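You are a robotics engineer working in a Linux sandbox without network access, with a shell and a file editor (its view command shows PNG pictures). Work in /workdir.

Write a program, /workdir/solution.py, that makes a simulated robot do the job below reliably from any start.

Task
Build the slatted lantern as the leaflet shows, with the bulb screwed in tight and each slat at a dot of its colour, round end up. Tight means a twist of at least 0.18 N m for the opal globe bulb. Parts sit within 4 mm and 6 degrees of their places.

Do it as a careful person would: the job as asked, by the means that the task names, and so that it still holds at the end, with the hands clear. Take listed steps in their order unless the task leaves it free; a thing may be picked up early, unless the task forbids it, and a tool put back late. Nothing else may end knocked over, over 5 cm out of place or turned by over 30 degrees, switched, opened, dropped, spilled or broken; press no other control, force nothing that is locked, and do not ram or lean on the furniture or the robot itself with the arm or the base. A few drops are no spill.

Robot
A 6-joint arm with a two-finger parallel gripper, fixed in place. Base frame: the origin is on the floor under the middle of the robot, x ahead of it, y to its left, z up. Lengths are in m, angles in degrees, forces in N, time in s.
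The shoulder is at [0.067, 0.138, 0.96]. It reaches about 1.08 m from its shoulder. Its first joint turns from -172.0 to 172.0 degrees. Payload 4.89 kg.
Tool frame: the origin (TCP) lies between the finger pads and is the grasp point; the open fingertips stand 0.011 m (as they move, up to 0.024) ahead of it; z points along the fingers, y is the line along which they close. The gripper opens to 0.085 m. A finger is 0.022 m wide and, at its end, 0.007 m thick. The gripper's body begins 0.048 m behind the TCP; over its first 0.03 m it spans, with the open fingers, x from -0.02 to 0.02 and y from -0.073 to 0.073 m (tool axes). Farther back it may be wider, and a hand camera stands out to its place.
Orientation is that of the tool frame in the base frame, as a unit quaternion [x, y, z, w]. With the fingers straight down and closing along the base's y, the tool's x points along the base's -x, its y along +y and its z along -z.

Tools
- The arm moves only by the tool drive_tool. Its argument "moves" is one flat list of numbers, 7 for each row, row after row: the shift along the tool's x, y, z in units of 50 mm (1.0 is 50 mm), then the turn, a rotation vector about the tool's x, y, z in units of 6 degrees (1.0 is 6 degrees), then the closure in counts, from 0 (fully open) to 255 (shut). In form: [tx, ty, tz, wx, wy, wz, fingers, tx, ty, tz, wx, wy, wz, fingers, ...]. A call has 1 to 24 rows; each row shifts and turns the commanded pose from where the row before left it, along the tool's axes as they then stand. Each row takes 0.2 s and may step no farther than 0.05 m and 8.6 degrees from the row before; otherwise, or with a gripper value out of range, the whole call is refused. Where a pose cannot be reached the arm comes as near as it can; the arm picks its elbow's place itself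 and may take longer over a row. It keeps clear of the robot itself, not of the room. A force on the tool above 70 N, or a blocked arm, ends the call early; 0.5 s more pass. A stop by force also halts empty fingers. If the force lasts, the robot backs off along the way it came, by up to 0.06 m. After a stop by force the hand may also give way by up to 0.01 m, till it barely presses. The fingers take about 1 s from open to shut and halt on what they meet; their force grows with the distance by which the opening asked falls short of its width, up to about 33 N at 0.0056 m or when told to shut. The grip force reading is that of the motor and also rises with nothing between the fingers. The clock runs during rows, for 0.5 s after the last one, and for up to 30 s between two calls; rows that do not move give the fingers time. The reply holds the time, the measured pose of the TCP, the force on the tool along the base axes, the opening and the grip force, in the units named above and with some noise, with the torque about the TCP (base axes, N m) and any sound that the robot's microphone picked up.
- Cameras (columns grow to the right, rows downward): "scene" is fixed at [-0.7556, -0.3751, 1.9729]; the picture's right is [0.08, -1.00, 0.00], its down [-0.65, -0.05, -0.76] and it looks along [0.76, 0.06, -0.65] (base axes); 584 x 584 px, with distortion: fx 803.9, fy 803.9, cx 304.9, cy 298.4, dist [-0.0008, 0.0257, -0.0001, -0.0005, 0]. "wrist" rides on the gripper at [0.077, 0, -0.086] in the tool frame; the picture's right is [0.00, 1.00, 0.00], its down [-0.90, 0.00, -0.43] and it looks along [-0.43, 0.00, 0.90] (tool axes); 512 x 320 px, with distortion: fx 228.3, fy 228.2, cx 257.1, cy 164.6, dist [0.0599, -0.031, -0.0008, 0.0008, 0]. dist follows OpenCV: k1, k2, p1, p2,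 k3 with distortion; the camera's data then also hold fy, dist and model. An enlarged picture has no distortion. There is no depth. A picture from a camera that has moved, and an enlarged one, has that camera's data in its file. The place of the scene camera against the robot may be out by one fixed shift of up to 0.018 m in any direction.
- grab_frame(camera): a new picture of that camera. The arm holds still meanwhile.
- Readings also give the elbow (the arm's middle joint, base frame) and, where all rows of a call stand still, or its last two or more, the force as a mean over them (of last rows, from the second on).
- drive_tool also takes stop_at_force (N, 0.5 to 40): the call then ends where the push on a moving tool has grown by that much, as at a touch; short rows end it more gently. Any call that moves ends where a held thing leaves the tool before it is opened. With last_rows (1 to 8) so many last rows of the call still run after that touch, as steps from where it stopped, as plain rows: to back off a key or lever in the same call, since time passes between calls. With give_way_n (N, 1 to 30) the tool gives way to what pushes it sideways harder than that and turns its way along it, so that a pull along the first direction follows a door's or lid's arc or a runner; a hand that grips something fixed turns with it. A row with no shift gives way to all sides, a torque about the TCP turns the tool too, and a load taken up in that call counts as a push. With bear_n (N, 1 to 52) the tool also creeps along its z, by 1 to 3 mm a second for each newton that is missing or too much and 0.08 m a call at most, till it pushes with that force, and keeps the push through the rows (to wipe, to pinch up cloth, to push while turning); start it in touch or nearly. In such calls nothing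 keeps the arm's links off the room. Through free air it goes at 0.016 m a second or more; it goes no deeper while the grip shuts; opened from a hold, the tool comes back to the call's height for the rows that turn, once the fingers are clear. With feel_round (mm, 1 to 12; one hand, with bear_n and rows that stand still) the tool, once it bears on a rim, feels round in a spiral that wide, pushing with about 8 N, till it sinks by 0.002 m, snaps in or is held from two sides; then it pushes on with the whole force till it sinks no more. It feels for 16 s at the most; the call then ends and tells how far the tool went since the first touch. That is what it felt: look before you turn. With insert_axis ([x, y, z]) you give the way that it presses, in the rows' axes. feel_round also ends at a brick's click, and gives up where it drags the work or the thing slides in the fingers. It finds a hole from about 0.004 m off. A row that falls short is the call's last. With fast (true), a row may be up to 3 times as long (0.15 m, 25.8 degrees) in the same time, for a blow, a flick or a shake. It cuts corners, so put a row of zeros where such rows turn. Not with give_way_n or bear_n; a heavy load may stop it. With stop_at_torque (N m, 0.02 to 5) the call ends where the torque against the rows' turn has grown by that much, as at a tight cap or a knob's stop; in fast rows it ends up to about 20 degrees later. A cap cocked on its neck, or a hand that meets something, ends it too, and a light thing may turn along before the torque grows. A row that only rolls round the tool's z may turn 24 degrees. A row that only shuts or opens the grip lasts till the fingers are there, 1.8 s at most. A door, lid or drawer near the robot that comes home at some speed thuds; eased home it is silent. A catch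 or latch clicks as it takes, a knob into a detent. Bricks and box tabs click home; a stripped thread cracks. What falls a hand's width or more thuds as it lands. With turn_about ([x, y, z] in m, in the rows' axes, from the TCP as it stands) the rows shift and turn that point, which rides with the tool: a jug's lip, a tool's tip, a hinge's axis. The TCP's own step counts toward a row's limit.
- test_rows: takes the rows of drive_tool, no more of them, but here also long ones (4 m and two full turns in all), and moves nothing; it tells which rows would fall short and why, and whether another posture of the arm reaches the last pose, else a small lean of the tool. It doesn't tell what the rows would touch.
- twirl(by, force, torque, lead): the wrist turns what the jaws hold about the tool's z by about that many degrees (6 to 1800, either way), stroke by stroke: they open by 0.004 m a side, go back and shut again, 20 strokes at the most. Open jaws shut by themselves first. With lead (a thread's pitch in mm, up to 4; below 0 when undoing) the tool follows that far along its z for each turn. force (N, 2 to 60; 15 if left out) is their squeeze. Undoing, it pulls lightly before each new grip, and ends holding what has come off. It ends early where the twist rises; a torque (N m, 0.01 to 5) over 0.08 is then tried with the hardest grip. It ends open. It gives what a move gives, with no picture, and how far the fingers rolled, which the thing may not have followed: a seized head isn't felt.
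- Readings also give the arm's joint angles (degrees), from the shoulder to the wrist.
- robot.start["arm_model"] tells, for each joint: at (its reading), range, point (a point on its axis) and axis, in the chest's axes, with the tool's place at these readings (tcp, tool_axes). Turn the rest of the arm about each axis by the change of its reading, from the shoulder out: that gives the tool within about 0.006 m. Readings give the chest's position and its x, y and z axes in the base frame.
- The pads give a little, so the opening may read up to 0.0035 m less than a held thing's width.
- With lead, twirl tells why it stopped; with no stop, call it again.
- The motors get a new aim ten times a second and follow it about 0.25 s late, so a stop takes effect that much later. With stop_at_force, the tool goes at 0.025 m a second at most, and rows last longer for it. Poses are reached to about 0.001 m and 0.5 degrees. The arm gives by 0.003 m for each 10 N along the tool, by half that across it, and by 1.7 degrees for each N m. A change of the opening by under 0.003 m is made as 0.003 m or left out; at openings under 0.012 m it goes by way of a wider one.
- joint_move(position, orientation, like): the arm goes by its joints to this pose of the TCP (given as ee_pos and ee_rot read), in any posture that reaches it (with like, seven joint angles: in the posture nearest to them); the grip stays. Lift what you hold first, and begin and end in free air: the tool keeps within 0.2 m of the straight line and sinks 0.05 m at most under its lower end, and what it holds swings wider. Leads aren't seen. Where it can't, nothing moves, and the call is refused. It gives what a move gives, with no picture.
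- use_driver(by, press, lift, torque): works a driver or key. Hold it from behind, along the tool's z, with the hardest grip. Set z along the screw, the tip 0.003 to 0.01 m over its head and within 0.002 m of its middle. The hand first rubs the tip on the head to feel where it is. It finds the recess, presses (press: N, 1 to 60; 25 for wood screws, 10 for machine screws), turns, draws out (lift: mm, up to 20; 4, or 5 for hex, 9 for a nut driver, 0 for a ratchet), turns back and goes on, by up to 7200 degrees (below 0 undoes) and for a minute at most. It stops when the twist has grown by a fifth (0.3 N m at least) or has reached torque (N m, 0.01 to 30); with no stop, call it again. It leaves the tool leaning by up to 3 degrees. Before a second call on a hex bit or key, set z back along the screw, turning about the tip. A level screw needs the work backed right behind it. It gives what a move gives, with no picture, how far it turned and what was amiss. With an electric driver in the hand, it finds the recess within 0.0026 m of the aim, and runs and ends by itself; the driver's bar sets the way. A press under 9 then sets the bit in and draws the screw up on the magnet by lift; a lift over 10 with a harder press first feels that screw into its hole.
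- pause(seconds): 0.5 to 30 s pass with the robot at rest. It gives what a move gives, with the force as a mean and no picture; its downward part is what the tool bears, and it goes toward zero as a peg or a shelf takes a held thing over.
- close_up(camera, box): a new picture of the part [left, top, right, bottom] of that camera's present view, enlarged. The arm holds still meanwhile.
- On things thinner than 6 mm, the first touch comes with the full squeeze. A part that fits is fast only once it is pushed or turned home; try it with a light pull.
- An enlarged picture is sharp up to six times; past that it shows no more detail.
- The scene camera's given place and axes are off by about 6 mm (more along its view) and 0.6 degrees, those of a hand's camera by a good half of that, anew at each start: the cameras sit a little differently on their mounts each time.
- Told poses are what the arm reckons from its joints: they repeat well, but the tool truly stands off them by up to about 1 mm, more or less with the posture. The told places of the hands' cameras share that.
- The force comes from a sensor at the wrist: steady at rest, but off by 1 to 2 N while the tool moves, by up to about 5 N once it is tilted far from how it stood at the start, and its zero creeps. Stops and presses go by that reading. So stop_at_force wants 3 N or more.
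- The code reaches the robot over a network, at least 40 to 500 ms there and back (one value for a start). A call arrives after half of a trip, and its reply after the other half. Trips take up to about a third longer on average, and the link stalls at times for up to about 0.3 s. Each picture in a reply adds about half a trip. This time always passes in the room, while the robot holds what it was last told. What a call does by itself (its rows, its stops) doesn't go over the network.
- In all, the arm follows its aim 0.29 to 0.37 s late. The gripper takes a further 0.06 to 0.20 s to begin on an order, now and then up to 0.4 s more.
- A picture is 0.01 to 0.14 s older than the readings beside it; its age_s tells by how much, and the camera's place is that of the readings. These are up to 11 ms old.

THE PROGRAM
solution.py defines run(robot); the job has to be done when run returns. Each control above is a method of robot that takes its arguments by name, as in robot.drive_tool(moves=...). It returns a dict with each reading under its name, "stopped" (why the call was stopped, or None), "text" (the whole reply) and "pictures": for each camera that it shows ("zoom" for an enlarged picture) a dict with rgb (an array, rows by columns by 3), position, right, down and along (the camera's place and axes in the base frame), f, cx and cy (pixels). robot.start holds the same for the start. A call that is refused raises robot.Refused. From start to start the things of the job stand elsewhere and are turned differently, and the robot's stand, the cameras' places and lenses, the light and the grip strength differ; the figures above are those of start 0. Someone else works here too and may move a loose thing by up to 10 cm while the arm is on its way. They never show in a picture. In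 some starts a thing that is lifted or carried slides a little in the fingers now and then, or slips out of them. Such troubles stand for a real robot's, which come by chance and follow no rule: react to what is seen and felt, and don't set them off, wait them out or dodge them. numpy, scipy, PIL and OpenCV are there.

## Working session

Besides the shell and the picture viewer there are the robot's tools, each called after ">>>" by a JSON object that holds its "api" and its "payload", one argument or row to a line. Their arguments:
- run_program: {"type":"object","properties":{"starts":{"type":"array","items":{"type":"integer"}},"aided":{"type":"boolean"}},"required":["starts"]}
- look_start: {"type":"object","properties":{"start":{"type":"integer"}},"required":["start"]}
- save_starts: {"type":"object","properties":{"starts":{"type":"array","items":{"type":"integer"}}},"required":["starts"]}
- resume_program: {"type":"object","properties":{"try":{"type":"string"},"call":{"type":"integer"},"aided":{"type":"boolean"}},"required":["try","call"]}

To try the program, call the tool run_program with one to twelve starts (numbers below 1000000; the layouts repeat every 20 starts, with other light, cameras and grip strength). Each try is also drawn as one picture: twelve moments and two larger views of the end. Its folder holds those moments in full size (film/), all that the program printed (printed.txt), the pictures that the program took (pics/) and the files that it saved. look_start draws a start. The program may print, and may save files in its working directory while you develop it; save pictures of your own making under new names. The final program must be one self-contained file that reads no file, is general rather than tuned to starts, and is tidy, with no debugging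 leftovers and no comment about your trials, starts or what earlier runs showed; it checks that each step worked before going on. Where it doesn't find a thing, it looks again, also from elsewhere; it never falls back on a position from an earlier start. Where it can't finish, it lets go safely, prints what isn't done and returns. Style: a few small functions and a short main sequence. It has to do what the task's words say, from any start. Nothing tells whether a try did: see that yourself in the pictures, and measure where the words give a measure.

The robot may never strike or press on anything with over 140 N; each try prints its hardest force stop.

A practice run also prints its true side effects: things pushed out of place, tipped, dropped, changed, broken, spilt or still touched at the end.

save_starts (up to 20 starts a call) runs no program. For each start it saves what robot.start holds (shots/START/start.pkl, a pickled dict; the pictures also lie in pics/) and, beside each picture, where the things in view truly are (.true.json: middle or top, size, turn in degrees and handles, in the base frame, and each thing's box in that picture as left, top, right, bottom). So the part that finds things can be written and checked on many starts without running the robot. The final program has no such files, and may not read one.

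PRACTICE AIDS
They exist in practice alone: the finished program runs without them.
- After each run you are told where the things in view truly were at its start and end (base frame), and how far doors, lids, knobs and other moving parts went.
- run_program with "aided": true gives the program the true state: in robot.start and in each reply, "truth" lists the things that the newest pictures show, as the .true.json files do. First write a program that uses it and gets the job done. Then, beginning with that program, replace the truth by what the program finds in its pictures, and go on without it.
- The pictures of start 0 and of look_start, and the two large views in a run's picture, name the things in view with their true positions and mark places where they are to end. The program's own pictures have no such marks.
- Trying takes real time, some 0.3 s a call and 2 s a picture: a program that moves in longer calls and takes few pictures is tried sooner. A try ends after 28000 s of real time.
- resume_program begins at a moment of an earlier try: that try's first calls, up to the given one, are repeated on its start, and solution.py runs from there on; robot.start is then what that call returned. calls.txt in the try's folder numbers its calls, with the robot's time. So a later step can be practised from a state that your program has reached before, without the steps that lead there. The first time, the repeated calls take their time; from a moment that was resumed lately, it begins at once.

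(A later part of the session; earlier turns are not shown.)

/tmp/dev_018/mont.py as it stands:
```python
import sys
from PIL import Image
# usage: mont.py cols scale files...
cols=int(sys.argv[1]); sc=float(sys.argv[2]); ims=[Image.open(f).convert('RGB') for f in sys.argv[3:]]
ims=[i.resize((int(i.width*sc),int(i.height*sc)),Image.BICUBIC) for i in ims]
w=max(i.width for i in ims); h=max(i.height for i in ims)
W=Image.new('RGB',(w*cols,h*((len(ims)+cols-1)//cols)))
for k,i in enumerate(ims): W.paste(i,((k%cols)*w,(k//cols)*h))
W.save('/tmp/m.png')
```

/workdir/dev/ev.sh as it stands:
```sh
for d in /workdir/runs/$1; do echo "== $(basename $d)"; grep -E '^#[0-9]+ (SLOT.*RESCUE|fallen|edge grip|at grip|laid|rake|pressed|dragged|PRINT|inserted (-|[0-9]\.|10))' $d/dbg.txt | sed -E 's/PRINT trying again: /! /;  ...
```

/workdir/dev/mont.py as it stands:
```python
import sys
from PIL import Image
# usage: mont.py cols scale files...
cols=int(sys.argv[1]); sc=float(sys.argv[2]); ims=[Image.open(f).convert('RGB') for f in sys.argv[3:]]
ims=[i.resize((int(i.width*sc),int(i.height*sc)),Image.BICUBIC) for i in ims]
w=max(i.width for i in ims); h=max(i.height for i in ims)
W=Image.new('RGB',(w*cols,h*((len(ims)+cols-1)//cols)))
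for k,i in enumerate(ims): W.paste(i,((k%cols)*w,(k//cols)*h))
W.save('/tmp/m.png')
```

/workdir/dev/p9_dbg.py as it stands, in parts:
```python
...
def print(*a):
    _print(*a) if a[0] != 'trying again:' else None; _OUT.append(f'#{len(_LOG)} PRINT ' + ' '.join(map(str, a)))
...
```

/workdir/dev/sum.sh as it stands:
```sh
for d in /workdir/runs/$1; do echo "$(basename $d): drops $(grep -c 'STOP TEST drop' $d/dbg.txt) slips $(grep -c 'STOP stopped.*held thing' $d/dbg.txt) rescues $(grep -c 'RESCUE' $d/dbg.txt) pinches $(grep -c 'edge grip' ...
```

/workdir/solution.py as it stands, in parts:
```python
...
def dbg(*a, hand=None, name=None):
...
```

>>> {"api": "run_program", "payload": {
  "starts": [60,61,62,63,64,65,66,67,68,69,70,71]
}}

```text
start 60: the program ran to its end; ended at 1318 s after 671 calls; force stops 0; side effects: none; picture: runs/048_start60/film.png
truly, at the start (base frame, m): diffuser tube middle [0.236, -0.491, 0.809], turned -135.0 degrees; red slat middle [0.651, -0.224, 0.834], turned -45.0 degrees; plain slat middle [0.352, -0.411, 0.834], turned -45.0 degrees; blue slat middle [0.622, -0.254, 0.834], turned -45.0 degrees; red slat middle [0.381, -0.381, 0.834], turned -45.0 degrees; plain slat middle [0.322, -0.44, 0.834], turned -45.0 degrees; blue slat middle [0.681, -0.194, 0.834], turned -45.0 degrees; red slat middle [0.565, -0.197, 0.834], turned -45.0 degrees; plain slat middle [0.378, -0.497, 0.834], turned -45.0 degrees; blue slat middle [0.438, -0.437, 0.834], turned -45.0 degrees; red slat middle [0.408, -0.467, 0.834], turned -45.0 degrees; plain slat middle [0.595, -0.167, 0.834], turned -45.0 degrees; blue slat middle [0.625, -0.138, 0.834], turned -45.0 degrees; lantern lid middle [0.344, -0.588, 0.782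], turned -135.0 degrees; opal globe bulb middle [0.713, -0.099, 0.791], turned -135.0 degrees; lantern foot middle [0.519, -0.335, 0.791], turned -135.0 degrees
truly, at the end (base frame, m): diffuser tube middle [0.52, -0.335, 0.835], turned -135.0 degrees; plain slat middle [0.477, -0.325, 0.84], turned 76.0 degrees; blue slat middle [0.561, -0.323, 0.84], turned -74.0 degrees; red slat middle [0.487, -0.305, 0.84], turned -134.0 degrees; plain slat middle [0.56, -0.345, 0.84], turned -103.0 degrees; blue slat middle [0.477, -0.348, 0.84], turned -74.0 degrees; red slat middle [0.549, -0.303, 0.84], turned -44.0 degrees; plain slat middle [0.509, -0.376, 0.84], turned -14.0 degrees; blue slat middle [0.507, -0.293, 0.84], turned 16.0 degrees; red slat middle [0.49, -0.365, 0.84], turned -44.0 degrees; plain slat middle [0.529, -0.293, 0.84], turned -14.0 degrees; lantern lid middle [0.519, -0.335, 0.924], turned -136.0 degrees; lantern foot middle [0.519, -0.335, 0.791], turned -134.0 degrees; grey craft board middle [0.512, -0.328, 0.76], turned -135.0 degrees

start 61: the program ran to its end; ended at 850 s after 438 calls; force stops 0; side effects: none; picture: runs/048_start61/film.png
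truly, at the start (base frame, m): diffuser tube middle [0.307, -0.562, 0.809], turned -135.0 degrees; red slat middle [0.722, -0.295, 0.834], turned -45.0 degrees; plain slat middle [0.422, -0.481, 0.834], turned -45.0 degrees; blue slat middle [0.692, -0.324, 0.834], turned -45.0 degrees; red slat middle [0.452, -0.452, 0.834], turned -45.0 degrees; plain slat middle [0.393, -0.511, 0.834], turned -45.0 degrees; blue slat middle [0.752, -0.265, 0.834], turned -45.0 degrees; red slat middle [0.636, -0.268, 0.834], turned -45.0 degrees; plain slat middle [0.449, -0.568, 0.834], turned -45.0 degrees; blue slat middle [0.509, -0.508, 0.834], turned -45.0 degrees; red slat middle [0.479, -0.538, 0.834], turned -45.0 degrees; plain slat middle [0.666, -0.238, 0.834], turned -45.0 degrees; blue slat middle [0.695, -0.208, 0.834], turned -45.0 degrees; lantern lid middle [0.414, -0.659, 0.782], turned -135.0 degrees; opal globe bulb middle [0.784, -0.17, 0.791], turned -135.0 degrees
truly, at the end (base frame, m): diffuser tube middle [0.59, -0.405, 0.835], turned -135.0 degrees; red slat middle [0.62, -0.435, 0.84], turned -134.0 degrees; plain slat middle [0.549, -0.396, 0.84], turned -104.0 degrees; red slat middle [0.559, -0.377, 0.84], turned -134.0 degrees; blue slat middle [0.549, -0.418, 0.84], turned -74.0 degrees; plain slat middle [0.58, -0.447, 0.84], turned -15.0 degrees; blue slat middle [0.578, -0.365, 0.84], turned 16.0 degrees; red slat middle [0.561, -0.436, 0.84], turned -43.0 degrees; plain slat middle [0.6, -0.365, 0.84], turned -14.0 degrees; blue slat middle [0.601, -0.446, 0.84], turned 16.0 degrees; lantern lid middle [0.589, -0.405, 0.924], turned -135.0 degrees; lantern foot middle [0.589, -0.406, 0.791], turned -134.0 degrees; grey craft board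 middle [0.583, -0.399, 0.76], turned -135.0 degrees

start 62: the program ran to its end; ended at 874 s after 430 calls; force stops 0; side effects: none; picture: runs/048_start62/film.png
truly, at the start (base frame, m): diffuser tube middle [0.272, -0.455, 0.809], turned -135.0 degrees; red slat middle [0.687, -0.188, 0.834], turned -45.0 degrees; plain slat middle [0.387, -0.375, 0.834], turned -45.0 degrees; blue slat middle [0.657, -0.218, 0.834], turned -45.0 degrees; red slat middle [0.417, -0.345, 0.834], turned -45.0 degrees; plain slat middle [0.357, -0.405, 0.834], turned -45.0 degrees; blue slat middle [0.717, -0.159, 0.834], turned -45.0 degrees; red slat middle [0.601, -0.162, 0.834], turned -45.0 degrees; plain slat middle [0.414, -0.461, 0.834], turned -45.0 degrees; blue slat middle [0.473, -0.402, 0.834], turned -45.0 degrees; red slat middle [0.444, -0.432, 0.834], turned -45.0 degrees; plain slat middle [0.63, -0.132, 0.834], turned -45.0 degrees; blue slat middle [0.66, -0.102, 0.834], turned -45.0 degrees; lantern lid middle [0.379, -0.553, 0.782], turned -135.0 degrees; opal globe bulb middle [0.748, -0.063, 0.791], turned -135.0 degrees; lantern foot middle [0.554, -0.3, 0.791], turned -135.0 degrees
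truly, at the end (base frame, m): diffuser tube middle [0.554, -0.299, 0.835], turned -135.0 degrees; red slat middle [0.585, -0.329, 0.84], turned -134.0 degrees; plain slat middle [0.512, -0.29, 0.84], turned -104.0 degrees; red slat middle [0.524, -0.271, 0.84], turned -134.0 degrees; blue slat middle [0.514, -0.311, 0.84], turned -74.0 degrees; red slat middle [0.584, -0.269, 0.84], turned -44.0 degrees; plain slat middle [0.544, -0.34, 0.84], turned -14.0 degrees; blue slat middle [0.543, -0.259, 0.84], turned 16.0 degrees; red slat middle [0.525, -0.33, 0.84], turned -43.0 degrees; plain slat middle [0.565, -0.259, 0.84], turned -15.0 degrees; blue slat middle [0.566, -0.34, 0.84], turned 16.0 degrees; lantern lid middle [0.556, -0.3, 0.924], turned -135.0 degrees; lantern foot middle [0.554, -0.3, 0.791], turned -134.0 degrees; grey craft board middle [0.547, -0.293, 0.76], turned -135.0 degrees

start 63: the program ran to its end; ended at 846 s after 433 calls; force stops 0; side effects: none; picture: runs/048_start63/film.png
truly, at the start (base frame, m): diffuser tube middle [0.378, -0.42, 0.809], turned -135.0 degrees; red slat middle [0.793, -0.153, 0.834], turned -45.0 degrees; plain slat middle [0.493, -0.34, 0.834], turned -45.0 degrees; blue slat middle [0.763, -0.183, 0.834], turned -45.0 degrees; red slat middle [0.523, -0.31, 0.834], turned -45.0 degrees; plain slat middle [0.463, -0.37, 0.834], turned -45.0 degrees; blue slat middle [0.823, -0.124, 0.834], turned -45.0 degrees; red slat middle [0.707, -0.126, 0.834], turned -45.0 degrees; plain slat middle [0.52, -0.426, 0.834], turned -45.0 degrees; blue slat middle [0.579, -0.367, 0.834], turned -45.0 degrees; red slat middle [0.55, -0.397, 0.834], turned -45.0 degrees; plain slat middle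 [0.736, -0.097, 0.834], turned -45.0 degrees; blue slat middle [0.766, -0.067, 0.834], turned -45.0 degrees; lantern lid middle [0.485, -0.518, 0.782], turned -135.0 degrees; opal globe bulb middle [0.855, -0.028, 0.791], turned -135.0 degrees; lantern foot middle [0.66, -0.265, 0.791], turned -135.0 degrees
truly, at the end (base frame, m): diffuser tube middle [0.66, -0.264, 0.835], turned -135.0 degrees; plain slat middle [0.62, -0.255, 0.84], turned -104.0 degrees; red slat middle [0.63, -0.236, 0.84], turned -133.0 degrees; blue slat middle [0.62, -0.277, 0.84], turned -74.0 degrees; plain slat middle [0.651, -0.305, 0.84], turned -14.0 degrees; blue slat middle [0.648, -0.224, 0.84], turned 16.0 degrees; red slat middle [0.632, -0.295, 0.84], turned -43.0 degrees; plain slat middle [0.67, -0.224, 0.84], turned -14.0 degrees; blue slat middle [0.672, -0.305, 0.84], turned 16.0 degrees; lantern lid middle [0.66, -0.265, 0.924], turned -135.0 degrees; lantern foot middle [0.66, -0.265, 0.791], turned -134.0 degrees; grey craft board middle [0.653, -0.258, 0.76], turned -135.0 degrees

start 64: the program ran to its end; ended at 1193 s after 619 calls; force stops 0; side effects: none; picture: runs/048_start64/film.png
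truly, at the start (base frame, m): diffuser tube middle [0.201, -0.526, 0.809], turned -135.0 degrees; red slat middle [0.616, -0.259, 0.834], turned -45.0 degrees; plain slat middle [0.316, -0.446, 0.834], turned -45.0 degrees; blue slat middle [0.586, -0.289, 0.834], turned -45.0 degrees; red slat middle [0.346, -0.416, 0.834], turned -45.0 degrees; plain slat middle [0.287, -0.476, 0.834], turned -45.0 degrees; blue slat middle [0.646, -0.23, 0.834], turned -45.0 degrees; red slat middle [0.53, -0.232, 0.834], turned -45.0 degrees; plain slat middle [0.343, -0.532, 0.834], turned -45.0 degrees; blue slat middle [0.403, -0.473, 0.834], turned -45.0 degrees; red slat middle [0.373, -0.502, 0.834], turned -45.0 degrees; plain slat middle [0.56, -0.203, 0.834], turned -45.0 degrees; blue slat middle [0.589, -0.173, 0.834], turned -45.0 degrees; lantern lid middle [0.308, -0.624, 0.782], turned -135.0 degrees; opal globe bulb middle [0.678, -0.134, 0.791], turned -135.0 degrees; lantern foot middle [0.484, -0.371, 0.791], turned -135.0 degrees
truly, at the end (base frame, m): diffuser tube middle [0.483, -0.37, 0.835], turned -135.0 degrees; plain slat middle [0.443, -0.361, 0.84], turned -103.0 degrees; blue slat middle [0.524, -0.359, 0.84], turned -74.0 degrees; red slat middle [0.453, -0.342, 0.84], turned -133.0 degrees; plain slat middle [0.525, -0.38, 0.84], turned -103.0 degrees; blue slat middle [0.443, -0.382, 0.84], turned -74.0 degrees; red slat middle [0.513, -0.34, 0.84], turned -44.0 degrees; plain slat middle [0.474, -0.411, 0.84], turned -13.0 degrees; blue slat middle [0.472, -0.33, 0.84], turned 17.0 degrees; red slat middle [0.455, -0.401, 0.84], turned -43.0 degrees; plain slat middle [0.494, -0.33, 0.84], turned -14.0 degrees; lantern lid middle [0.484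, -0.37, 0.924], turned -135.0 degrees; lantern foot middle [0.484, -0.371, 0.791], turned -133.0 degrees; grey craft board middle [0.477, -0.363, 0.76], turned -135.0 degrees

start 65: the program ran to its end; ended at 870 s after 459 calls; force stops 0; side effects: none; picture: runs/048_start65/film.png
truly, at the start (base frame, m): diffuser tube middle [0.342, -0.597, 0.809], turned -135.0 degrees; red slat middle [0.758, -0.33, 0.834], turned -45.0 degrees; plain slat middle [0.458, -0.517, 0.834], turned -45.0 degrees; blue slat middle [0.728, -0.36, 0.834], turned -45.0 degrees; red slat middle [0.487, -0.487, 0.834], turned -45.0 degrees; plain slat middle [0.428, -0.546, 0.834], turned -45.0 degrees; blue slat middle [0.787, -0.3, 0.834], turned -45.0 degrees; red slat middle [0.671, -0.303, 0.834], turned -45.0 degrees; plain slat middle [0.485, -0.603, 0.834], turned -45.0 degrees; blue slat middle [0.544, -0.543, 0.834], turned -45.0 degrees; red slat middle [0.514, -0.573, 0.834], turned -45.0 degrees; plain slat middle [0.701, -0.273, 0.834], turned -45.0 degrees; blue slat middle [0.731, -0.244, 0.834], turned -45.0 degrees; lantern lid middle [0.45, -0.694, 0.782], turned -135.0 degrees; opal globe bulb middle [0.819, -0.205, 0.791], turned -135.0 degrees; lantern foot middle [0.625, -0.441, 0.791], turned -135.0 degrees
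truly, at the end (base frame, m): diffuser tube middle [0.625, -0.441, 0.835], turned -135.0 degrees; plain slat middle [0.583, -0.431, 0.84], turned -104.0 degrees; blue slat middle [0.666, -0.429, 0.84], turned -74.0 degrees; red slat middle [0.595, -0.412, 0.84], turned -133.0 degrees; plain slat middle [0.666, -0.451, 0.84], turned -104.0 degrees; blue slat middle [0.585, -0.453, 0.84], turned -74.0 degrees; red slat middle [0.654, -0.411, 0.84], turned -43.0 degrees; plain slat middle [0.615, -0.482, 0.84], turned -14.0 degrees; blue slat middle [0.613, -0.401, 0.84], turned 16.0 degrees; red slat middle [0.596, -0.472, 0.84], turned -44.0 degrees; plain slat middle [0.635, -0.4, 0.84], turned -14.0 degrees; blue slat middle [0.637, -0.482, 0.84], turned 16.0 degrees; lantern lid middle [0.625, -0.44, 0.924], turned -130.0 degrees; lantern foot middle [0.625, -0.441, 0.791], turned -134.0 degrees; grey craft board middle [0.618, -0.434, 0.76], turned -135.0 degrees

start 66: the program ran to its end; ended at 854 s after 436 calls; force stops 0; side effects: none; picture: runs/048_start66/film.png
truly, at the start (base frame, m): diffuser tube middle [0.342, -0.455, 0.809], turned -135.0 degrees; red slat middle [0.758, -0.188, 0.834], turned -45.0 degrees; plain slat middle [0.458, -0.375, 0.834], turned -45.0 degrees; blue slat middle [0.728, -0.218, 0.834], turned -45.0 degrees; red slat middle [0.487, -0.345, 0.834], turned -45.0 degrees; plain slat middle [0.428, -0.405, 0.834], turned -45.0 degrees; blue slat middle [0.787, -0.159, 0.834], turned -45.0 degrees; red slat middle [0.671, -0.162, 0.834], turned -45.0 degrees; plain slat middle [0.485, -0.461, 0.834], turned -45.0 degrees; blue slat middle [0.544, -0.402, 0.834], turned -45.0 degrees; red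 slat middle [0.514, -0.432, 0.834], turned -45.0 degrees; plain slat middle [0.701, -0.132, 0.834], turned -45.0 degrees; blue slat middle [0.731, -0.102, 0.834], turned -45.0 degrees; lantern lid middle [0.45, -0.553, 0.782], turned -135.0 degrees; opal globe bulb middle [0.819, -0.063, 0.791], turned -135.0 degrees
truly, at the end (base frame, m): diffuser tube middle [0.624, -0.3, 0.835], turned -135.0 degrees; plain slat middle [0.584, -0.29, 0.84], turned -103.0 degrees; blue slat middle [0.665, -0.288, 0.84], turned -74.0 degrees; red slat middle [0.595, -0.271, 0.84], turned -133.0 degrees; plain slat middle [0.666, -0.31, 0.84], turned -104.0 degrees; blue slat middle [0.585, -0.311, 0.84], turned -73.0 degrees; red slat middle [0.654, -0.269, 0.84], turned -44.0 degrees; plain slat middle [0.615, -0.341, 0.84], turned -15.0 degrees; blue slat middle [0.613, -0.259, 0.84], turned 16.0 degrees; red slat middle [0.596, -0.33, 0.84], turned -43.0 degrees; plain slat middle [0.635, -0.259, 0.84], turned -14.0 degrees; lantern lid middle [0.625, -0.301, 0.924], turned -135.0 degrees; lantern foot middle [0.625, -0.3, 0.791], turned -134.0 degrees; grey craft board middle [0.618, -0.293, 0.76], turned -135.0 degrees

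start 67: the program ran to its end; ended at 784 s after 459 calls; force stops 0; side effects: none; picture: runs/048_start67/film.png
truly, at the start (base frame, m): diffuser tube middle [0.272, -0.455, 0.809], turned -135.0 degrees; red slat middle [0.687, -0.188, 0.834], turned -45.0 degrees; plain slat middle [0.387, -0.375, 0.834], turned -45.0 degrees; blue slat middle [0.657, -0.218, 0.834], turned -45.0 degrees; red slat middle [0.417, -0.345, 0.834], turned -45.0 degrees; plain slat middle [0.357, -0.405, 0.834], turned -45.0 degrees; blue slat middle [0.717, -0.159, 0.834], turned -45.0 degrees; red slat middle [0.601, -0.162, 0.834], turned -45.0 degrees; plain slat middle [0.414, -0.461, 0.834], turned -45.0 degrees; blue slat middle [0.473, -0.402, 0.834], turned -45.0 degrees; red slat middle [0.444, -0.432, 0.834], turned -45.0 degrees; plain slat middle [0.63, -0.132, 0.834], turned -45.0 degrees; blue slat middle [0.66, -0.102, 0.834], turned -45.0 degrees; lantern lid middle [0.379, -0.553, 0.782], turned -135.0 degrees; opal globe bulb middle [0.748, -0.063, 0.791], turned -135.0 degrees; lantern foot middle [0.554, -0.3, 0.791], turned -135.0 degrees
truly, at the end (base frame, m): diffuser tube middle [0.554, -0.299, 0.835], turned -135.0 degrees; red slat middle [0.585, -0.329, 0.84], turned -133.0 degrees; plain slat middle [0.514, -0.29, 0.84], turned -104.0 degrees; red slat middle [0.524, -0.271, 0.84], turned -133.0 degrees; blue slat middle [0.514, -0.312, 0.84], turned -74.0 degrees; plain slat middle [0.544, -0.341, 0.84], turned -15.0 degrees; blue slat middle [0.542, -0.259, 0.84], turned 16.0 degrees; red slat middle [0.525, -0.33, 0.84], turned -44.0 degrees; plain slat middle [0.564, -0.259, 0.84], turned -14.0 degrees; blue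 slat middle [0.566, -0.34, 0.84], turned 17.0 degrees; lantern lid middle [0.554, -0.3, 0.924], turned -135.0 degrees; lantern foot middle [0.554, -0.3, 0.791], turned -134.0 degrees; grey craft board middle [0.547, -0.293, 0.76], turned -135.0 degrees

start 68: the program ran to its end; ended at 872 s after 428 calls; force stops 0; side effects: none; picture: runs/048_start68/film.png
truly, at the start (base frame, m): diffuser tube middle [0.377, -0.491, 0.809], turned -135.0 degrees; red slat middle [0.793, -0.224, 0.834], turned -45.0 degrees; plain slat middle [0.493, -0.411, 0.834], turned -45.0 degrees; blue slat middle [0.763, -0.254, 0.834], turned -45.0 degrees; red slat middle [0.523, -0.381, 0.834], turned -45.0 degrees; plain slat middle [0.463, -0.44, 0.834], turned -45.0 degrees; blue slat middle [0.823, -0.194, 0.834], turned -45.0 degrees; red slat middle [0.707, -0.197, 0.834], turned -45.0 degrees; plain slat middle [0.52, -0.497, 0.834], turned -45.0 degrees; blue slat middle [0.579, -0.438, 0.834], turned -45.0 degrees; red slat middle [0.55, -0.467, 0.834], turned -45.0 degrees; plain slat middle [0.736, -0.167, 0.834], turned -45.0 degrees; blue slat middle [0.766, -0.138, 0.834], turned -45.0 degrees; lantern lid middle [0.485, -0.588, 0.782], turned -135.0 degrees; opal globe bulb middle [0.854, -0.099, 0.791], turned -135.0 degrees
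truly, at the end (base frame, m): diffuser tube middle [0.66, -0.335, 0.835], turned -135.0 degrees; plain slat middle [0.62, -0.325, 0.84], turned -104.0 degrees; blue slat middle [0.701, -0.324, 0.84], turned -74.0 degrees; red slat middle [0.63, -0.306, 0.84], turned -134.0 degrees; plain slat middle [0.701, -0.345, 0.84], turned -103.0 degrees; blue slat middle [0.62, -0.347, 0.84], turned -74.0 degrees; red slat middle [0.689, -0.305, 0.84], turned -44.0 degrees; plain slat middle [0.65, -0.376, 0.84], turned -14.0 degrees; blue slat middle [0.649, -0.295, 0.84], turned 16.0 degrees; red slat middle [0.631, -0.366, 0.84], turned -44.0 degrees; plain slat middle [0.67, -0.294, 0.84], turned -14.0 degrees; blue slat middle [0.672, -0.376, 0.84], turned 17.0 degrees; lantern lid middle [0.662, -0.336, 0.924], turned -135.0 degrees; lantern foot middle [0.66, -0.335, 0.791], turned -134.0 degrees; grey craft board middle [0.653, -0.328, 0.76], turned -135.0 degrees

start 69: the program ran to its end; ended at 961 s after 441 calls; force stops 0; side effects: none; picture: runs/048_start69/film.png
truly, at the start (base frame, m): diffuser tube middle [0.378, -0.42, 0.809], turned -135.0 degrees; red slat middle [0.793, -0.153, 0.834], turned -45.0 degrees; plain slat middle [0.493, -0.34, 0.834], turned -45.0 degrees; blue slat middle [0.763, -0.183, 0.834], turned -45.0 degrees; red slat middle [0.523, -0.31, 0.834], turned -45.0 degrees; plain slat middle [0.463, -0.37, 0.834], turned -45.0 degrees; blue slat middle [0.823, -0.124, 0.834], turned -45.0 degrees; red slat middle [0.707, -0.126, 0.834], turned -45.0 degrees; plain slat middle [0.52, -0.426, 0.834], turned -45.0 degrees; blue slat middle [0.579, -0.367, 0.834], turned -45.0 degrees; red slat middle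 [0.55, -0.397, 0.834], turned -45.0 degrees; plain slat middle [0.736, -0.097, 0.834], turned -45.0 degrees; blue slat middle [0.766, -0.067, 0.834], turned -45.0 degrees; lantern lid middle [0.485, -0.518, 0.782], turned -135.0 degrees; opal globe bulb middle [0.855, -0.028, 0.791], turned -135.0 degrees
truly, at the end (base frame, m): diffuser tube middle [0.661, -0.264, 0.835], turned -135.0 degrees; red slat middle [0.691, -0.294, 0.84], turned -134.0 degrees; plain slat middle [0.618, -0.254, 0.84], turned -104.0 degrees; red slat middle [0.63, -0.235, 0.84], turned -134.0 degrees; blue slat middle [0.62, -0.276, 0.84], turned -74.0 degrees; plain slat middle [0.65, -0.305, 0.84], turned -14.0 degrees; blue slat middle [0.649, -0.224, 0.84], turned 16.0 degrees; red slat middle [0.631, -0.295, 0.84], turned -44.0 degrees; plain slat middle [0.67, -0.224, 0.84], turned -14.0 degrees; blue slat middle [0.672, -0.306, 0.84], turned 16.0 degrees; lantern lid middle [0.662, -0.264, 0.924], turned -135.0 degrees; lantern foot middle [0.66, -0.264, 0.791], turned -134.0 degrees; grey craft board middle [0.653, -0.257, 0.76], turned -135.0 degrees

start 70: the program ran to its end; ended at 797 s after 440 calls; force stops 0; side effects: none; picture: runs/048_start70/film.png
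truly, at the start (base frame, m): diffuser tube middle [0.272, -0.526, 0.809], turned -135.0 degrees; red slat middle [0.687, -0.259, 0.834], turned -45.0 degrees; plain slat middle [0.387, -0.446, 0.834], turned -45.0 degrees; blue slat middle [0.657, -0.289, 0.834], turned -45.0 degrees; red slat middle [0.417, -0.416, 0.834], turned -45.0 degrees; plain slat middle [0.357, -0.476, 0.834], turned -45.0 degrees; blue slat middle [0.717, -0.23, 0.834], turned -45.0 degrees; red slat middle [0.601, -0.232, 0.834], turned -45.0 degrees; plain slat middle [0.414, -0.532, 0.834], turned -45.0 degrees; blue slat middle [0.473, -0.473, 0.834], turned -45.0 degrees; red slat middle [0.444, -0.502, 0.834], turned -45.0 degrees; plain slat middle [0.63, -0.203, 0.834], turned -45.0 degrees; blue slat middle [0.66, -0.173, 0.834], turned -45.0 degrees; lantern lid middle [0.379, -0.624, 0.782], turned -135.0 degrees; opal globe bulb middle [0.748, -0.134, 0.791], turned -135.0 degrees
truly, at the end (base frame, m): diffuser tube middle [0.555, -0.37, 0.835], turned -135.0 degrees; plain slat middle [0.514, -0.36, 0.84], turned -104.0 degrees; blue slat middle [0.595, -0.358, 0.84], turned -75.0 degrees; red slat middle [0.524, -0.341, 0.84], turned -134.0 degrees; plain slat middle [0.595, -0.381, 0.84], turned -103.0 degrees; blue slat middle [0.514, -0.382, 0.84], turned -73.0 degrees; red slat middle [0.583, -0.34, 0.84], turned -44.0 degrees; plain slat middle [0.544, -0.411, 0.84], turned -13.0 degrees; blue slat middle [0.542, -0.33, 0.84], turned 16.0 degrees; red slat middle [0.526, -0.401, 0.84], turned -43.0 degrees; plain slat middle [0.564, -0.33, 0.84], turned -13.0 degrees; lantern lid middle [0.555, -0.37, 0.924], turned -135.0 degrees; lantern foot middle [0.554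, -0.371, 0.791], turned -134.0 degrees; grey craft board middle [0.547, -0.363, 0.76], turned -135.0 degrees

start 71: the program ran to its end; ended at 757 s after 428 calls; force stops 0; side effects: none; picture: runs/048_start71/film.png
truly, at the start (base frame, m): diffuser tube middle [0.307, -0.491, 0.809], turned -135.0 degrees; red slat middle [0.722, -0.224, 0.834], turned -45.0 degrees; plain slat middle [0.422, -0.411, 0.834], turned -45.0 degrees; blue slat middle [0.693, -0.254, 0.834], turned -45.0 degrees; red slat middle [0.452, -0.381, 0.834], turned -45.0 degrees; plain slat middle [0.393, -0.44, 0.834], turned -45.0 degrees; blue slat middle [0.752, -0.194, 0.834], turned -45.0 degrees; red slat middle [0.636, -0.197, 0.834], turned -45.0 degrees; plain slat middle [0.449, -0.497, 0.834], turned -45.0 degrees; blue slat middle [0.509, -0.437, 0.834], turned -45.0 degrees; red slat middle [0.479, -0.467, 0.834], turned -45.0 degrees; plain slat middle [0.666, -0.167, 0.834], turned -45.0 degrees; blue slat middle [0.695, -0.138, 0.834], turned -45.0 degrees; lantern lid middle [0.414, -0.588, 0.782], turned -135.0 degrees; opal globe bulb middle [0.784, -0.099, 0.791], turned -135.0 degrees; lantern foot middle [0.59, -0.335, 0.791], turned -135.0 degrees
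truly, at the end (base frame, m): diffuser tube middle [0.589, -0.335, 0.835], turned -135.0 degrees; plain slat middle [0.549, -0.325, 0.84], turned -104.0 degrees; blue slat middle [0.63, -0.324, 0.84], turned -75.0 degrees; red slat middle [0.559, -0.306, 0.84], turned -135.0 degrees; plain slat middle [0.63, -0.345, 0.84], turned -104.0 degrees; blue slat middle [0.549, -0.347, 0.84], turned -74.0 degrees; red slat middle [0.62, -0.304, 0.84], turned -44.0 degrees; plain slat middle [0.579, -0.376, 0.84], turned -15.0 degrees; blue slat middle [0.578, -0.295, 0.84], turned 16.0 degrees; red slat middle [0.56, -0.366, 0.84], turned -44.0 degrees; plain slat middle [0.6, -0.295, 0.84], turned -14.0 degrees; lantern lid middle [0.591, -0.335, 0.924], turned -135.0 degrees; lantern foot middle [0.589, -0.335, 0.791], turned -134.0 degrees; grey craft board middle [0.583, -0.328, 0.76], turned -135.0 degrees
```

```bash
cd /workdir; sh dev/sum.sh '048*'; sh dev/ev.sh '048_start6[04]' 130 40; grep -h ' twirl ' runs/048*/dbg.txt | cut -c1-90 | head -14
```

```text
048_start60: drops 0 slips 2 rescues 2 pinches 2 pushes 0 | #239 (stopped in row 11 SLIP);#373 (stopped in row 5 SLIP);#625 the lid did not go into its seat;
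048_start61: drops 0 slips 0 rescues 0 pinches 0 pushes 0 | 
048_start62: drops 0 slips 0 rescues 0 pinches 0 pushes 0 | 
048_start63: drops 0 slips 0 rescues 0 pinches 0 pushes 0 | 
048_start64: drops 0 slips 1 rescues 1 pinches 1 pushes 0 | #397 (stopped in row 11 SLIP);
048_start65: drops 0 slips 0 rescues 0 pinches 0 pushes 0 | #414 the lid is not to be seen;
048_start66: drops 0 slips 0 rescues 0 pinches 0 pushes 0 | 
048_start67: drops 0 slips 1 rescues 0 pinches 0 pushes 0 | #137 (stopped in row 7 SLIP);
048_start68: drops 0 slips 0 rescues 0 pinches 0 pushes 0 | 
048_start69: drops 0 slips 1 rescues 0 pinches 0 pushes 0 | #247 (stopped in row 6 SLIP);
048_start70: drops 0 slips 0 rescues 0 pinches 0 pushes 0 | 
048_start71: drops 0 slips 0 rescues 0 pinches 0 pushes 0 | 
== 048_start60
#239 ! (stopped in row 11; the commanded pose is now the measured one)
#256 SLOT 5 plain RESCUE
#276 fallen plain 0.7 [419.5 -274.1 761.1] tilt 89.9 way 44.3 true []
#284 edge grip [0.0 20.8 -7.7] slant 20.0 tilt 20.0 way -119.9
#290 at grip [0.9 0.0 -3.5] [0.6 -0.2 3.1]
#299 laid [0.2 -0.2 -0.0] [0.1 0.7 2.4]
#311 fallen plain 0.7 [373.6 -577.3 794.1] tilt 62.8 way -165.8 true []
#317 at grip [0.4 0.0 -1.0] [1.1 -1.0 0.2]
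#373 ! (stopped in row 5; the commanded pose is now the measured one)
#390 SLOT 11 plain RESCUE
#410 fallen plain 0.6 [269.6 -501.9 761.0] tilt 90.1 way -119.3 true []
#424 edge grip [0.0 20.8 57.7] slant 20.0 tilt 20.1 way 225.0
#430 at grip [-0.2 0.5 -3.5] [0.9 -0.2 3.1]
#438 laid [0.1 0.1 -1.3] [0.0 -0.3 1.0]
#449 fallen plain 0.7 [373.6 -585.6 795.3] tilt 62.3 way -179.9 true []
#455 at grip [0.4 -0.0 0.4] [0.8 -1.1 0.7]
#625 ! the lid did not go into its seat
== 048_start64
#251 inserted 9.1 [-0.1 0.0 -0.2]
#397 ! (stopped in row 11; the commanded pose is now the measured one)
#414 SLOT 9 blue RESCUE
#434 fallen blue 0.2 [757.3 -253.2 768.9] tilt 89.8 way -40.2 true []
#442 fallen blue 0.2 [757.5 -253.1 768.2] tilt 89.9 way -40.1 true []
#450 fallen blue 0.2 [757.3 -253.1 768.8] tilt 90.1 way -40.1 true []
#464 edge grip [-0.0 20.8 -2.3] slant 20.0 tilt 20.1 way 225.0
#469 at grip [-1.2 -0.6 -0.3] [0.0 -0.2 -0.5]
#478 laid [1.0 0.6 7.3] [0.3 -0.2 0.3]
#489 fallen blue 0.2 [339.6 -621.2 804.9] tilt 60.9 way 179.6 true []
#521 fallen blue 0.2 [339.2 -622.5 802.5] tilt 61.3 way -179.8 true []
#529 fallen blue 0.2 [339.4 -622.6 802.1] tilt 61.4 way -179.8 true []
#537 fallen blue 0.2 [339.4 -622.6 802.3] tilt 61.3 way -180.0 true []
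#545 fallen blue 0.2 [339.1 -622.5 802.4] tilt 61.3 way -179.9 true []
#553 fallen blue 0.2 [339.2 -622.5 802.5] tilt 61.4 way -179.8 true []
#560 at grip [-0.6 0.3 0.2] [1.7 -1.1 1.1]
#47 twirl 521.00 the twist at the wrist rose to the torque asked for | w 48.4 p [518.60 -3
#48 twirl 521.00 the twist at the wrist rose to the torque asked for | w 49.3 p [589.50 -4
#47 twirl 536.00 the twist at the wrist rose to the torque asked for | w 49.2 p [554.60 -2
#47 twirl 521.00 the twist at the wrist rose to the torque asked for | w 48.3 p [660.70 -2
#47 twirl 526.00 the twist at the wrist rose to the torque asked for | w 49.6 p [483.90 -3
#47 twirl 534.00 the twist at the wrist rose to the torque asked for | w 48.9 p [625.90 -4
#47 twirl 534.00 the twist at the wrist rose to the torque asked for | w 48.8 p [624.80 -3
#47 twirl 533.00 the twist at the wrist rose to the torque asked for | w 48.4 p [553.50 -2
#47 twirl 534.00 the twist at the wrist rose to the torque asked for | w 48.4 p [659.90 -3
#47 twirl 521.00 the twist at the wrist rose to the torque asked for | w 49.3 p [659.50 -2
#47 twirl 526.00 the twist at the wrist rose to the torque asked for | w 48.6 p [554.80 -3
#47 twirl 534.00 the twist at the wrist rose to the torque asked for | w 48.4 p [589.40 -3
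```

```bash
cd /workdir; awk -F'[# ]' '$2>=570' runs/048_start60/dbg.txt | grep -E ' (round|set|gripped|hover|PRINT|located|STOP) ' | cut -c1-110 | head -50; grep -E ' (round|located|PRINT) ' runs/048_start65/dbg.txt | tail -16 | cut -c1-110
```

```text
#580 located lid 0.99
#584 round lid 0.99 [343.30 -587.90 774.84] 49.73 0.12
#587 round lid 1.00 [343.99 -586.77 774.84] 49.64 0.10
#587 round mean [343.64 -587.34 774.84] rise 1.33
#590 gripped | w 23.6 p [344.30 -588.00 806.00]
#594 hover | w 24.0 p [518.50 -334.80 988.80]
#595 STOP stopped in row 16: the force on the tool changed b
#595 set [-0.44 -1.25 8.26] [-0.60 -0.10 1.80] | w 24.0 p [518.60 -335.50 956.60]
#597 STOP stopped in row 10: the force on the tool changed b
#597 set [3.56 -0.25 8.26] [-0.50 -0.30 2.40] | w 24.0 p [522.60 -334.50 956.60]
#599 STOP stopped in row 10: the force on the tool changed b
#599 set [-3.64 0.55 8.26] [-0.30 -0.70 1.90] | w 24.0 p [515.40 -333.70 956.60]
#601 STOP stopped in row 10: the force on the tool changed b
#601 set [2.06 2.95 8.06] [-0.40 -0.30 2.20] | w 24.0 p [521.10 -331.30 956.40]
#603 STOP stopped in row 10: the force on the tool changed b
#603 set [-1.94 -2.85 8.36] [-0.60 -0.30 1.70] | w 24.0 p [517.10 -337.10 956.70]
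#605 STOP stopped in row 10: the force on the tool changed b
#605 set [-2.04 2.65 8.26] [-0.20 -0.20 1.50] | w 24.0 p [517.00 -331.60 956.60]
#607 STOP stopped in row 10: the force on the tool changed b
#607 set [1.86 -2.65 8.16] [0.20 -0.40 1.90] | w 24.0 p [520.90 -336.90 956.50]
#611 hover | w 24.0 p [344.40 -587.10 846.20]
#612 STOP stopped in row 16: the force on the tool changed b
#612 set [0.96 0.04 8.66] [-0.10 -0.10 1.40] | w 24.0 p [344.60 -587.30 815.00]
#614 STOP stopped in row 9: the force on the tool changed by
#614 set [3.36 -0.06 8.66] [-0.30 0.00 1.30] | w 24.0 p [347.00 -587.40 815.00]
#616 STOP stopped in row 9: the force on the tool changed by
#616 set [-3.54 0.34 8.76] [-0.10 -0.70 1.50] | w 24.0 p [340.10 -587.00 815.10]
#618 STOP stopped in row 10: the force on the tool changed b
#618 set [1.66 3.34 8.66] [-0.30 -0.20 1.20] | w 24.0 p [345.30 -584.00 815.00]
#620 STOP stopped in row 9: the force on the tool changed by
#620 set [-1.54 -3.56 8.66] [-0.20 -0.30 1.00] | w 24.0 p [342.10 -590.90 815.00]
#622 STOP stopped in row 9: the force on the tool changed by
#622 set [-1.64 2.94 8.46] [0.10 -0.50 1.30] | w 24.0 p [342.00 -584.40 814.80]
#624 STOP stopped in row 10: the force on the tool changed b
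#624 set [2.06 -3.36 8.56] [-0.30 -0.40 1.10] | w 24.0 p [345.70 -590.70 814.90]
#625 PRINT trying again: the lid did not go into its seat
#626 STOP stopped in row 6: the force on the tool changed by
#631 round lid 0.33 [510.19 -344.29 916.84] 48.42 1.35
#643 located lid 0.98
#647 round lid 0.99 [346.37 -586.12 774.84] 49.64 0.09
#650 round lid 1.00 [346.99 -584.70 774.84] 49.64 0.10
#650 round mean [346.68 -585.41 774.84] rise 1.48
#653 gripped | w 23.6 p [347.60 -585.60 807.00]
#657 hover | w 23.6 p [518.50 -334.50 989.00]
#658 STOP stopped in row 20: the force on the tool changed b
#658 set [0.36 -1.15 -0.04] [0.10 -0.80 1.40] | w 23.6 p [519.40 -335.40 948.30]
#664 round lid 0.81 [518.84 -334.57 916.84] 49.41 0.10
#667 round lid 0.77 [519.61 -333.68 916.84] 49.42 0.09
#667 round mean [519.22 -334.13 916.84] rise 1.21
#77 round tube 0.91 [343.16 -595.59 858.67] 26.22 0.09
#77 round mean [342.90 -596.39 858.67] rise 1.59
#92 round tube 0.81 [625.60 -440.81 884.67] 26.28 0.03
#95 round tube 0.83 [626.21 -439.19 884.67] 26.39 0.04
#95 round mean [625.91 -440.00 884.67] rise 1.70
#410 located lid 0.98
#414 round lid 0.13 [478.08 -670.10 775.67] 49.71 1.49
#414 PRINT trying again: the lid is not to be seen
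#419 round lid 0.34 [643.80 -426.07 917.67] 49.82 1.89
#431 located lid 0.88
#435 round lid 1.00 [531.54 -661.78 775.67] 49.55 0.15
#438 round lid 0.99 [531.82 -660.58 775.67] 49.72 0.24
#438 round mean [531.68 -661.18 775.67] rise 1.12
#452 round lid 0.77 [625.56 -439.45 917.67] 49.28 0.14
#455 round lid 0.77 [626.05 -438.65 917.67] 49.36 0.16
#455 round mean [625.80 -439.05 917.67] rise 0.98
```

```bash
cd /workdir; cat > /tmp/t3.py <<'EOF'
import glob,re,collections
import numpy as np
S=collections.defaultdict(list); bad=[]
for f in sorted(glob.glob('/workdir/runs/0[34]*/dbg.txt')):
    if f.split('/')[3][:3] not in ('037','038','041','043','044','048'): continue
    L=[l for l in open(f).read().split('\n') if re.search(r' (round|set|twirl|PRINT|located) ',l)]
    for i,l in enumerate(L):
        if ' round ' in l and ' mean ' not in l and (' set ' in L[i-1] or ' twirl ' in L[i-1]):
            name=l.split()[2]; ok=any(' mean ' in x for x in L[i+1:i+3])
            for x in L[i:i+2]:
                if ' round ' in x and ' mean ' not in x: w=x.split(); S[name].append((float(w[3]),float(w[-2]),float(w[-1])))
            if not ok: bad.append((f,L[i:i+2]))
            else:
                m=[x for x in L[i+1:i+3] if ' mean ' in x][0]; S[name+'rise'].append((float(m.split()[-1]),)*3)
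for k,v in S.items(): v=np.array(v); print(k,len(v),v.min(0),np.percentile(v,2,axis=0),v.max(0))
print(bad)
EOF
python /tmp/t3.py
```

```text
bulb 144 [ 0.87 17.73  0.09] [ 0.89   17.74    0.0986] [ 0.99 18.1   0.18]
bulbrise 72 [0.88 0.88 0.88] [0.9526 0.9526 0.9526] [2.89 2.89 2.89]
tube 142 [7.500e-01 2.618e+01 2.000e-02] [7.600e-01 2.626e+01 2.000e-02] [ 0.84 26.54  0.09]
tuberise 71 [0.74 0.74 0.74] [0.84 0.84 0.84] [2.66 2.66 2.66]
lid 130 [ 0.66 49.28  0.06] [ 0.68   49.3016  0.06  ] [ 0.82 49.63  0.17]
lidrise 65 [0.18 0.18 0.18] [0.414 0.414 0.414] [2.29 2.29 2.29]
[]
```

```bash
cd /workdir; mkdir -p dev/old/c10 && cp dev/p*.py dev/old/c10/; cat > dev/final.sh <<'EOF'
cd /workdir; cat dev/p1_view.py dev/p2_hand.py dev/p3_find.py dev/p3b_fallen.py dev/p4_build.py | grep -v -E '^\s*dbg\(' > solution.py; python -m py_compile solution.py; wc -l solution.py
EOF
sh dev/final.sh; awk 'length>120{print FILENAME": "FNR": "length": "$0}' solution.py; python -m pyflakes solution.py 2>&1 | head
```

```text
1198 solution.py
solution.py: 41: 123:     (-0.025, 0.020, 0.031, 0.5), (0.000, 0.012, 0.016, 0.5), (0.015, 0.011, 0.012, 0.5), (FINGERTIP, 0.011, 0.008, 0.5)]).T
solution.py: 235: 123:                 rows.append([*before.inv().apply(leg / count) / 0.05, *(before.inv() * after).as_rotvec(degrees=True) / 6])
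solution.py: 449: 123:         centre, radius, misfit = fit_circle(view, centre, part.radius, 0.004, normal, view.tints() @ np.float32(part.tint))
solution.py: 497: 125:     p = min((np.array([x, y, 0.0, 0.0]) for x in range(-8, 9, 2) for y in range(-8, 9, 2)), key=lambda p: contrast(p, 0.004))
solution.py: 512: 126:     ridge = np.min([np.linalg.norm(root - np.roll(root, side, 0), axis=1) for side in (-32, 32)] + [np.hypot(*root.T[:2])], 0)
solution.py: 514: 124:     alike = ndimage.uniform_filter(np.exp(-((tints - root[column]) ** 2).sum(-1) / (0.12 + ridge[column] / 5) ** 2), (3, 6))
solution.py: 569: 125:     return Rotation.from_euler("ZXZ", [np.arctan2(way[1], way[0]) + np.pi / 2, np.arctan2(np.hypot(*way[:2]), way[2]), roll])
solution.py: 611: 123:     ends = likely[np.random.default_rng(0).integers(len(likely), size=(2, 100000))] if len(likely) else np.zeros((2, 0, 3))
solution.py: 666: 126:         camera = middle * (1 - UP) + ahead * heading(outward) + left * heading(outward + np.pi / 2) + (foot.board + 0.32) * UP
solution.py: 708: 123:         spotted = [(colour, top) for colour, top in spot_slats(self.views, self.foot) if anywhere or self.over_holder(top)]
solution.py: 709: 127:         self.slats = {colour: [top for seen, top in spotted if seen == colour][:len(self.empty(colour))] for colour in COLOURS}
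solution.py: 900: 132:     balls = [(grip.place + grip.turn.apply(LENS - 0.01 * LENS_AXES[2]), 0.025)] + [(joint, WRIST_R) for joint in wrist_joints(grip)]
solution.py: 904: 129:         gaps.append(np.max([abs(x) - np.interp(z, HAND_Z, HAND_X), abs(y) - np.interp(z, HAND_Z, wide), z - FINGERTIP], 0).min())
solution.py: 934: 126:     for along, slant, side in product(np.linspace(-0.06, 0.06, 13), (-60, -45, -30, -20, -14, 14, 20, 30, 45, 60), (-90, 90)):
solution.py: 936: 129:         corner = min(held.apply([[x, 0, FINGERTIP] for x in (-HAND_X[-1], HAND_X[-1])]), key=lambda c: c @ turn.apply([0, 1, 0]))
solution.py: 957: 123:     """The hand's pose when the slat in this grip has gone from one pose to another. Fingers near the vertical are best."""
solution.py: 1008: 138:     low, tall = (KDTree(clutter[clutter[:, 2] > z, :2]) for z in (min(lower_end(middle, turn), board + HOLDER_TOP) + 0.003, board + 0.06))
solution.py: 1124: 128:     posts = [(post, 0.052) for post in (*stock.holders, *stock.stands, stock.lid) if np.linalg.norm((post - start)[:2]) > 0.015]
python3.13: No module named pyflakes
```

```bash
cd /workdir; ls; ls dev; cat dev/final.sh; cat dev/tl.py; wc -l dev/p*.py solution.py
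```

```text
__pycache__
dev
pics
runs
shots
solution.py
start0
base.py
cal0.py
ev.sh
final.sh
mk.sh
mkres.py
mont.py
old
p1_view.py
p2_hand.py
p3_find.py
p3b_fallen.py
p4_build.py
p9_dbg.py
pics.py
pin.py
replay.py
rv.sh
sum.sh
tl.py
x_drop.py
x_many.py
x_pinch.py
x_pinch2.py
x_push.py
x_resume.py
x_round.py
x_rounds.py
cd /workdir; cat dev/p1_view.py dev/p2_hand.py dev/p3_find.py dev/p3b_fallen.py dev/p4_build.py | grep -v -E '^\s*dbg\(' > solution.py; python -m py_compile solution.py; wc -l solution.py
import sys,pickle,json,time,glob
sys.path.insert(0,'/workdir/dev')
import numpy as np
np.set_printoptions(precision=2,suppress=True,linewidth=200)
def load(*parts):
    g={}
    exec(''.join(open(f'/workdir/dev/{p}.py').read() for p in parts),g); return g
U=np.array([1,-1,0])/2**.5; V=np.array([1,1,0])/2**.5
SL={'red':[(40,172),(-40,-130),(-40,130),(40,-172)],'plain':[(-40,-172),(-40,-214),(40,-214),(-40,172)],'blue':[(40,130),(40,214),(40,-130),(-40,214)]}
import cv2
def log(run):
    st,L=pickle.load(open(glob.glob(f'/workdir/runs/{run}*/log.pkl')[0],'rb'))
    for n,k,r in L:
        for p in r['pictures'].values(): p['rgb']=cv2.imdecode(p['rgb'],1)
    return st,L
def pic(L,i):
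    """picture of call number i (1-based)"""
    return next(iter(L[i-1][2]['pictures'].values()))
def show(ims,cols=3,sc=1):
    from PIL import Image
    import os
    fs=[]
    for k,im in enumerate(ims):
        Image.fromarray(np.clip(im,0,255).astype(np.uint8)).save(f'/tmp/_{k}.png'); fs.append(f'/tmp/_{k}.png')
    os.system(f'python /workdir/dev/mont.py {cols} {sc} '+' '.join(fs))
def sub(f,a,b,n=1):
    s=open(f'/workdir/dev/{f}.py').read(); assert a in s,(f,a); open(f'/workdir/dev/{f}.py','w').write(s.replace(a,b) if n==0 else s.replace(a,b,n))
import re
def setup(run,g):
    st,L=log(run); txt=open(glob.glob(f'/workdir/runs/{run}*/dbg.txt')[0]).read()
    n=[float(x) for x in re.findall(r'-?\d+\.\d+',[l for l in txt.split('\n') if ' foot [' in l][0])]
    foot=g['Foot'](np.array(n[:3])/1e3,np.radians(n[3])); foot.facing=np.radians(n[4]); mount=np.r_[np.array(n[5:8])/1e3,np.radians(n[8:11])]
    i=[k for k,(m,a,r) in enumerate(L) if m=='grab_frame' and a['camera']=='wrist'][0]+1
    grey=np.median(g['View'](pic(L,i)).tints()[:200],(0,1))
    return L,txt,foot,lambda j:g['View'](pic(L,j),mount,grey)
   180 dev/p1_view.py
   212 dev/p2_hand.py
   174 dev/p3_find.py
   216 dev/p3b_fallen.py
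   452 dev/p4_build.py
    66 dev/p9_dbg.py
     9 dev/pics.py
    13 dev/pin.py
  1198 solution.py
  2520 total
```

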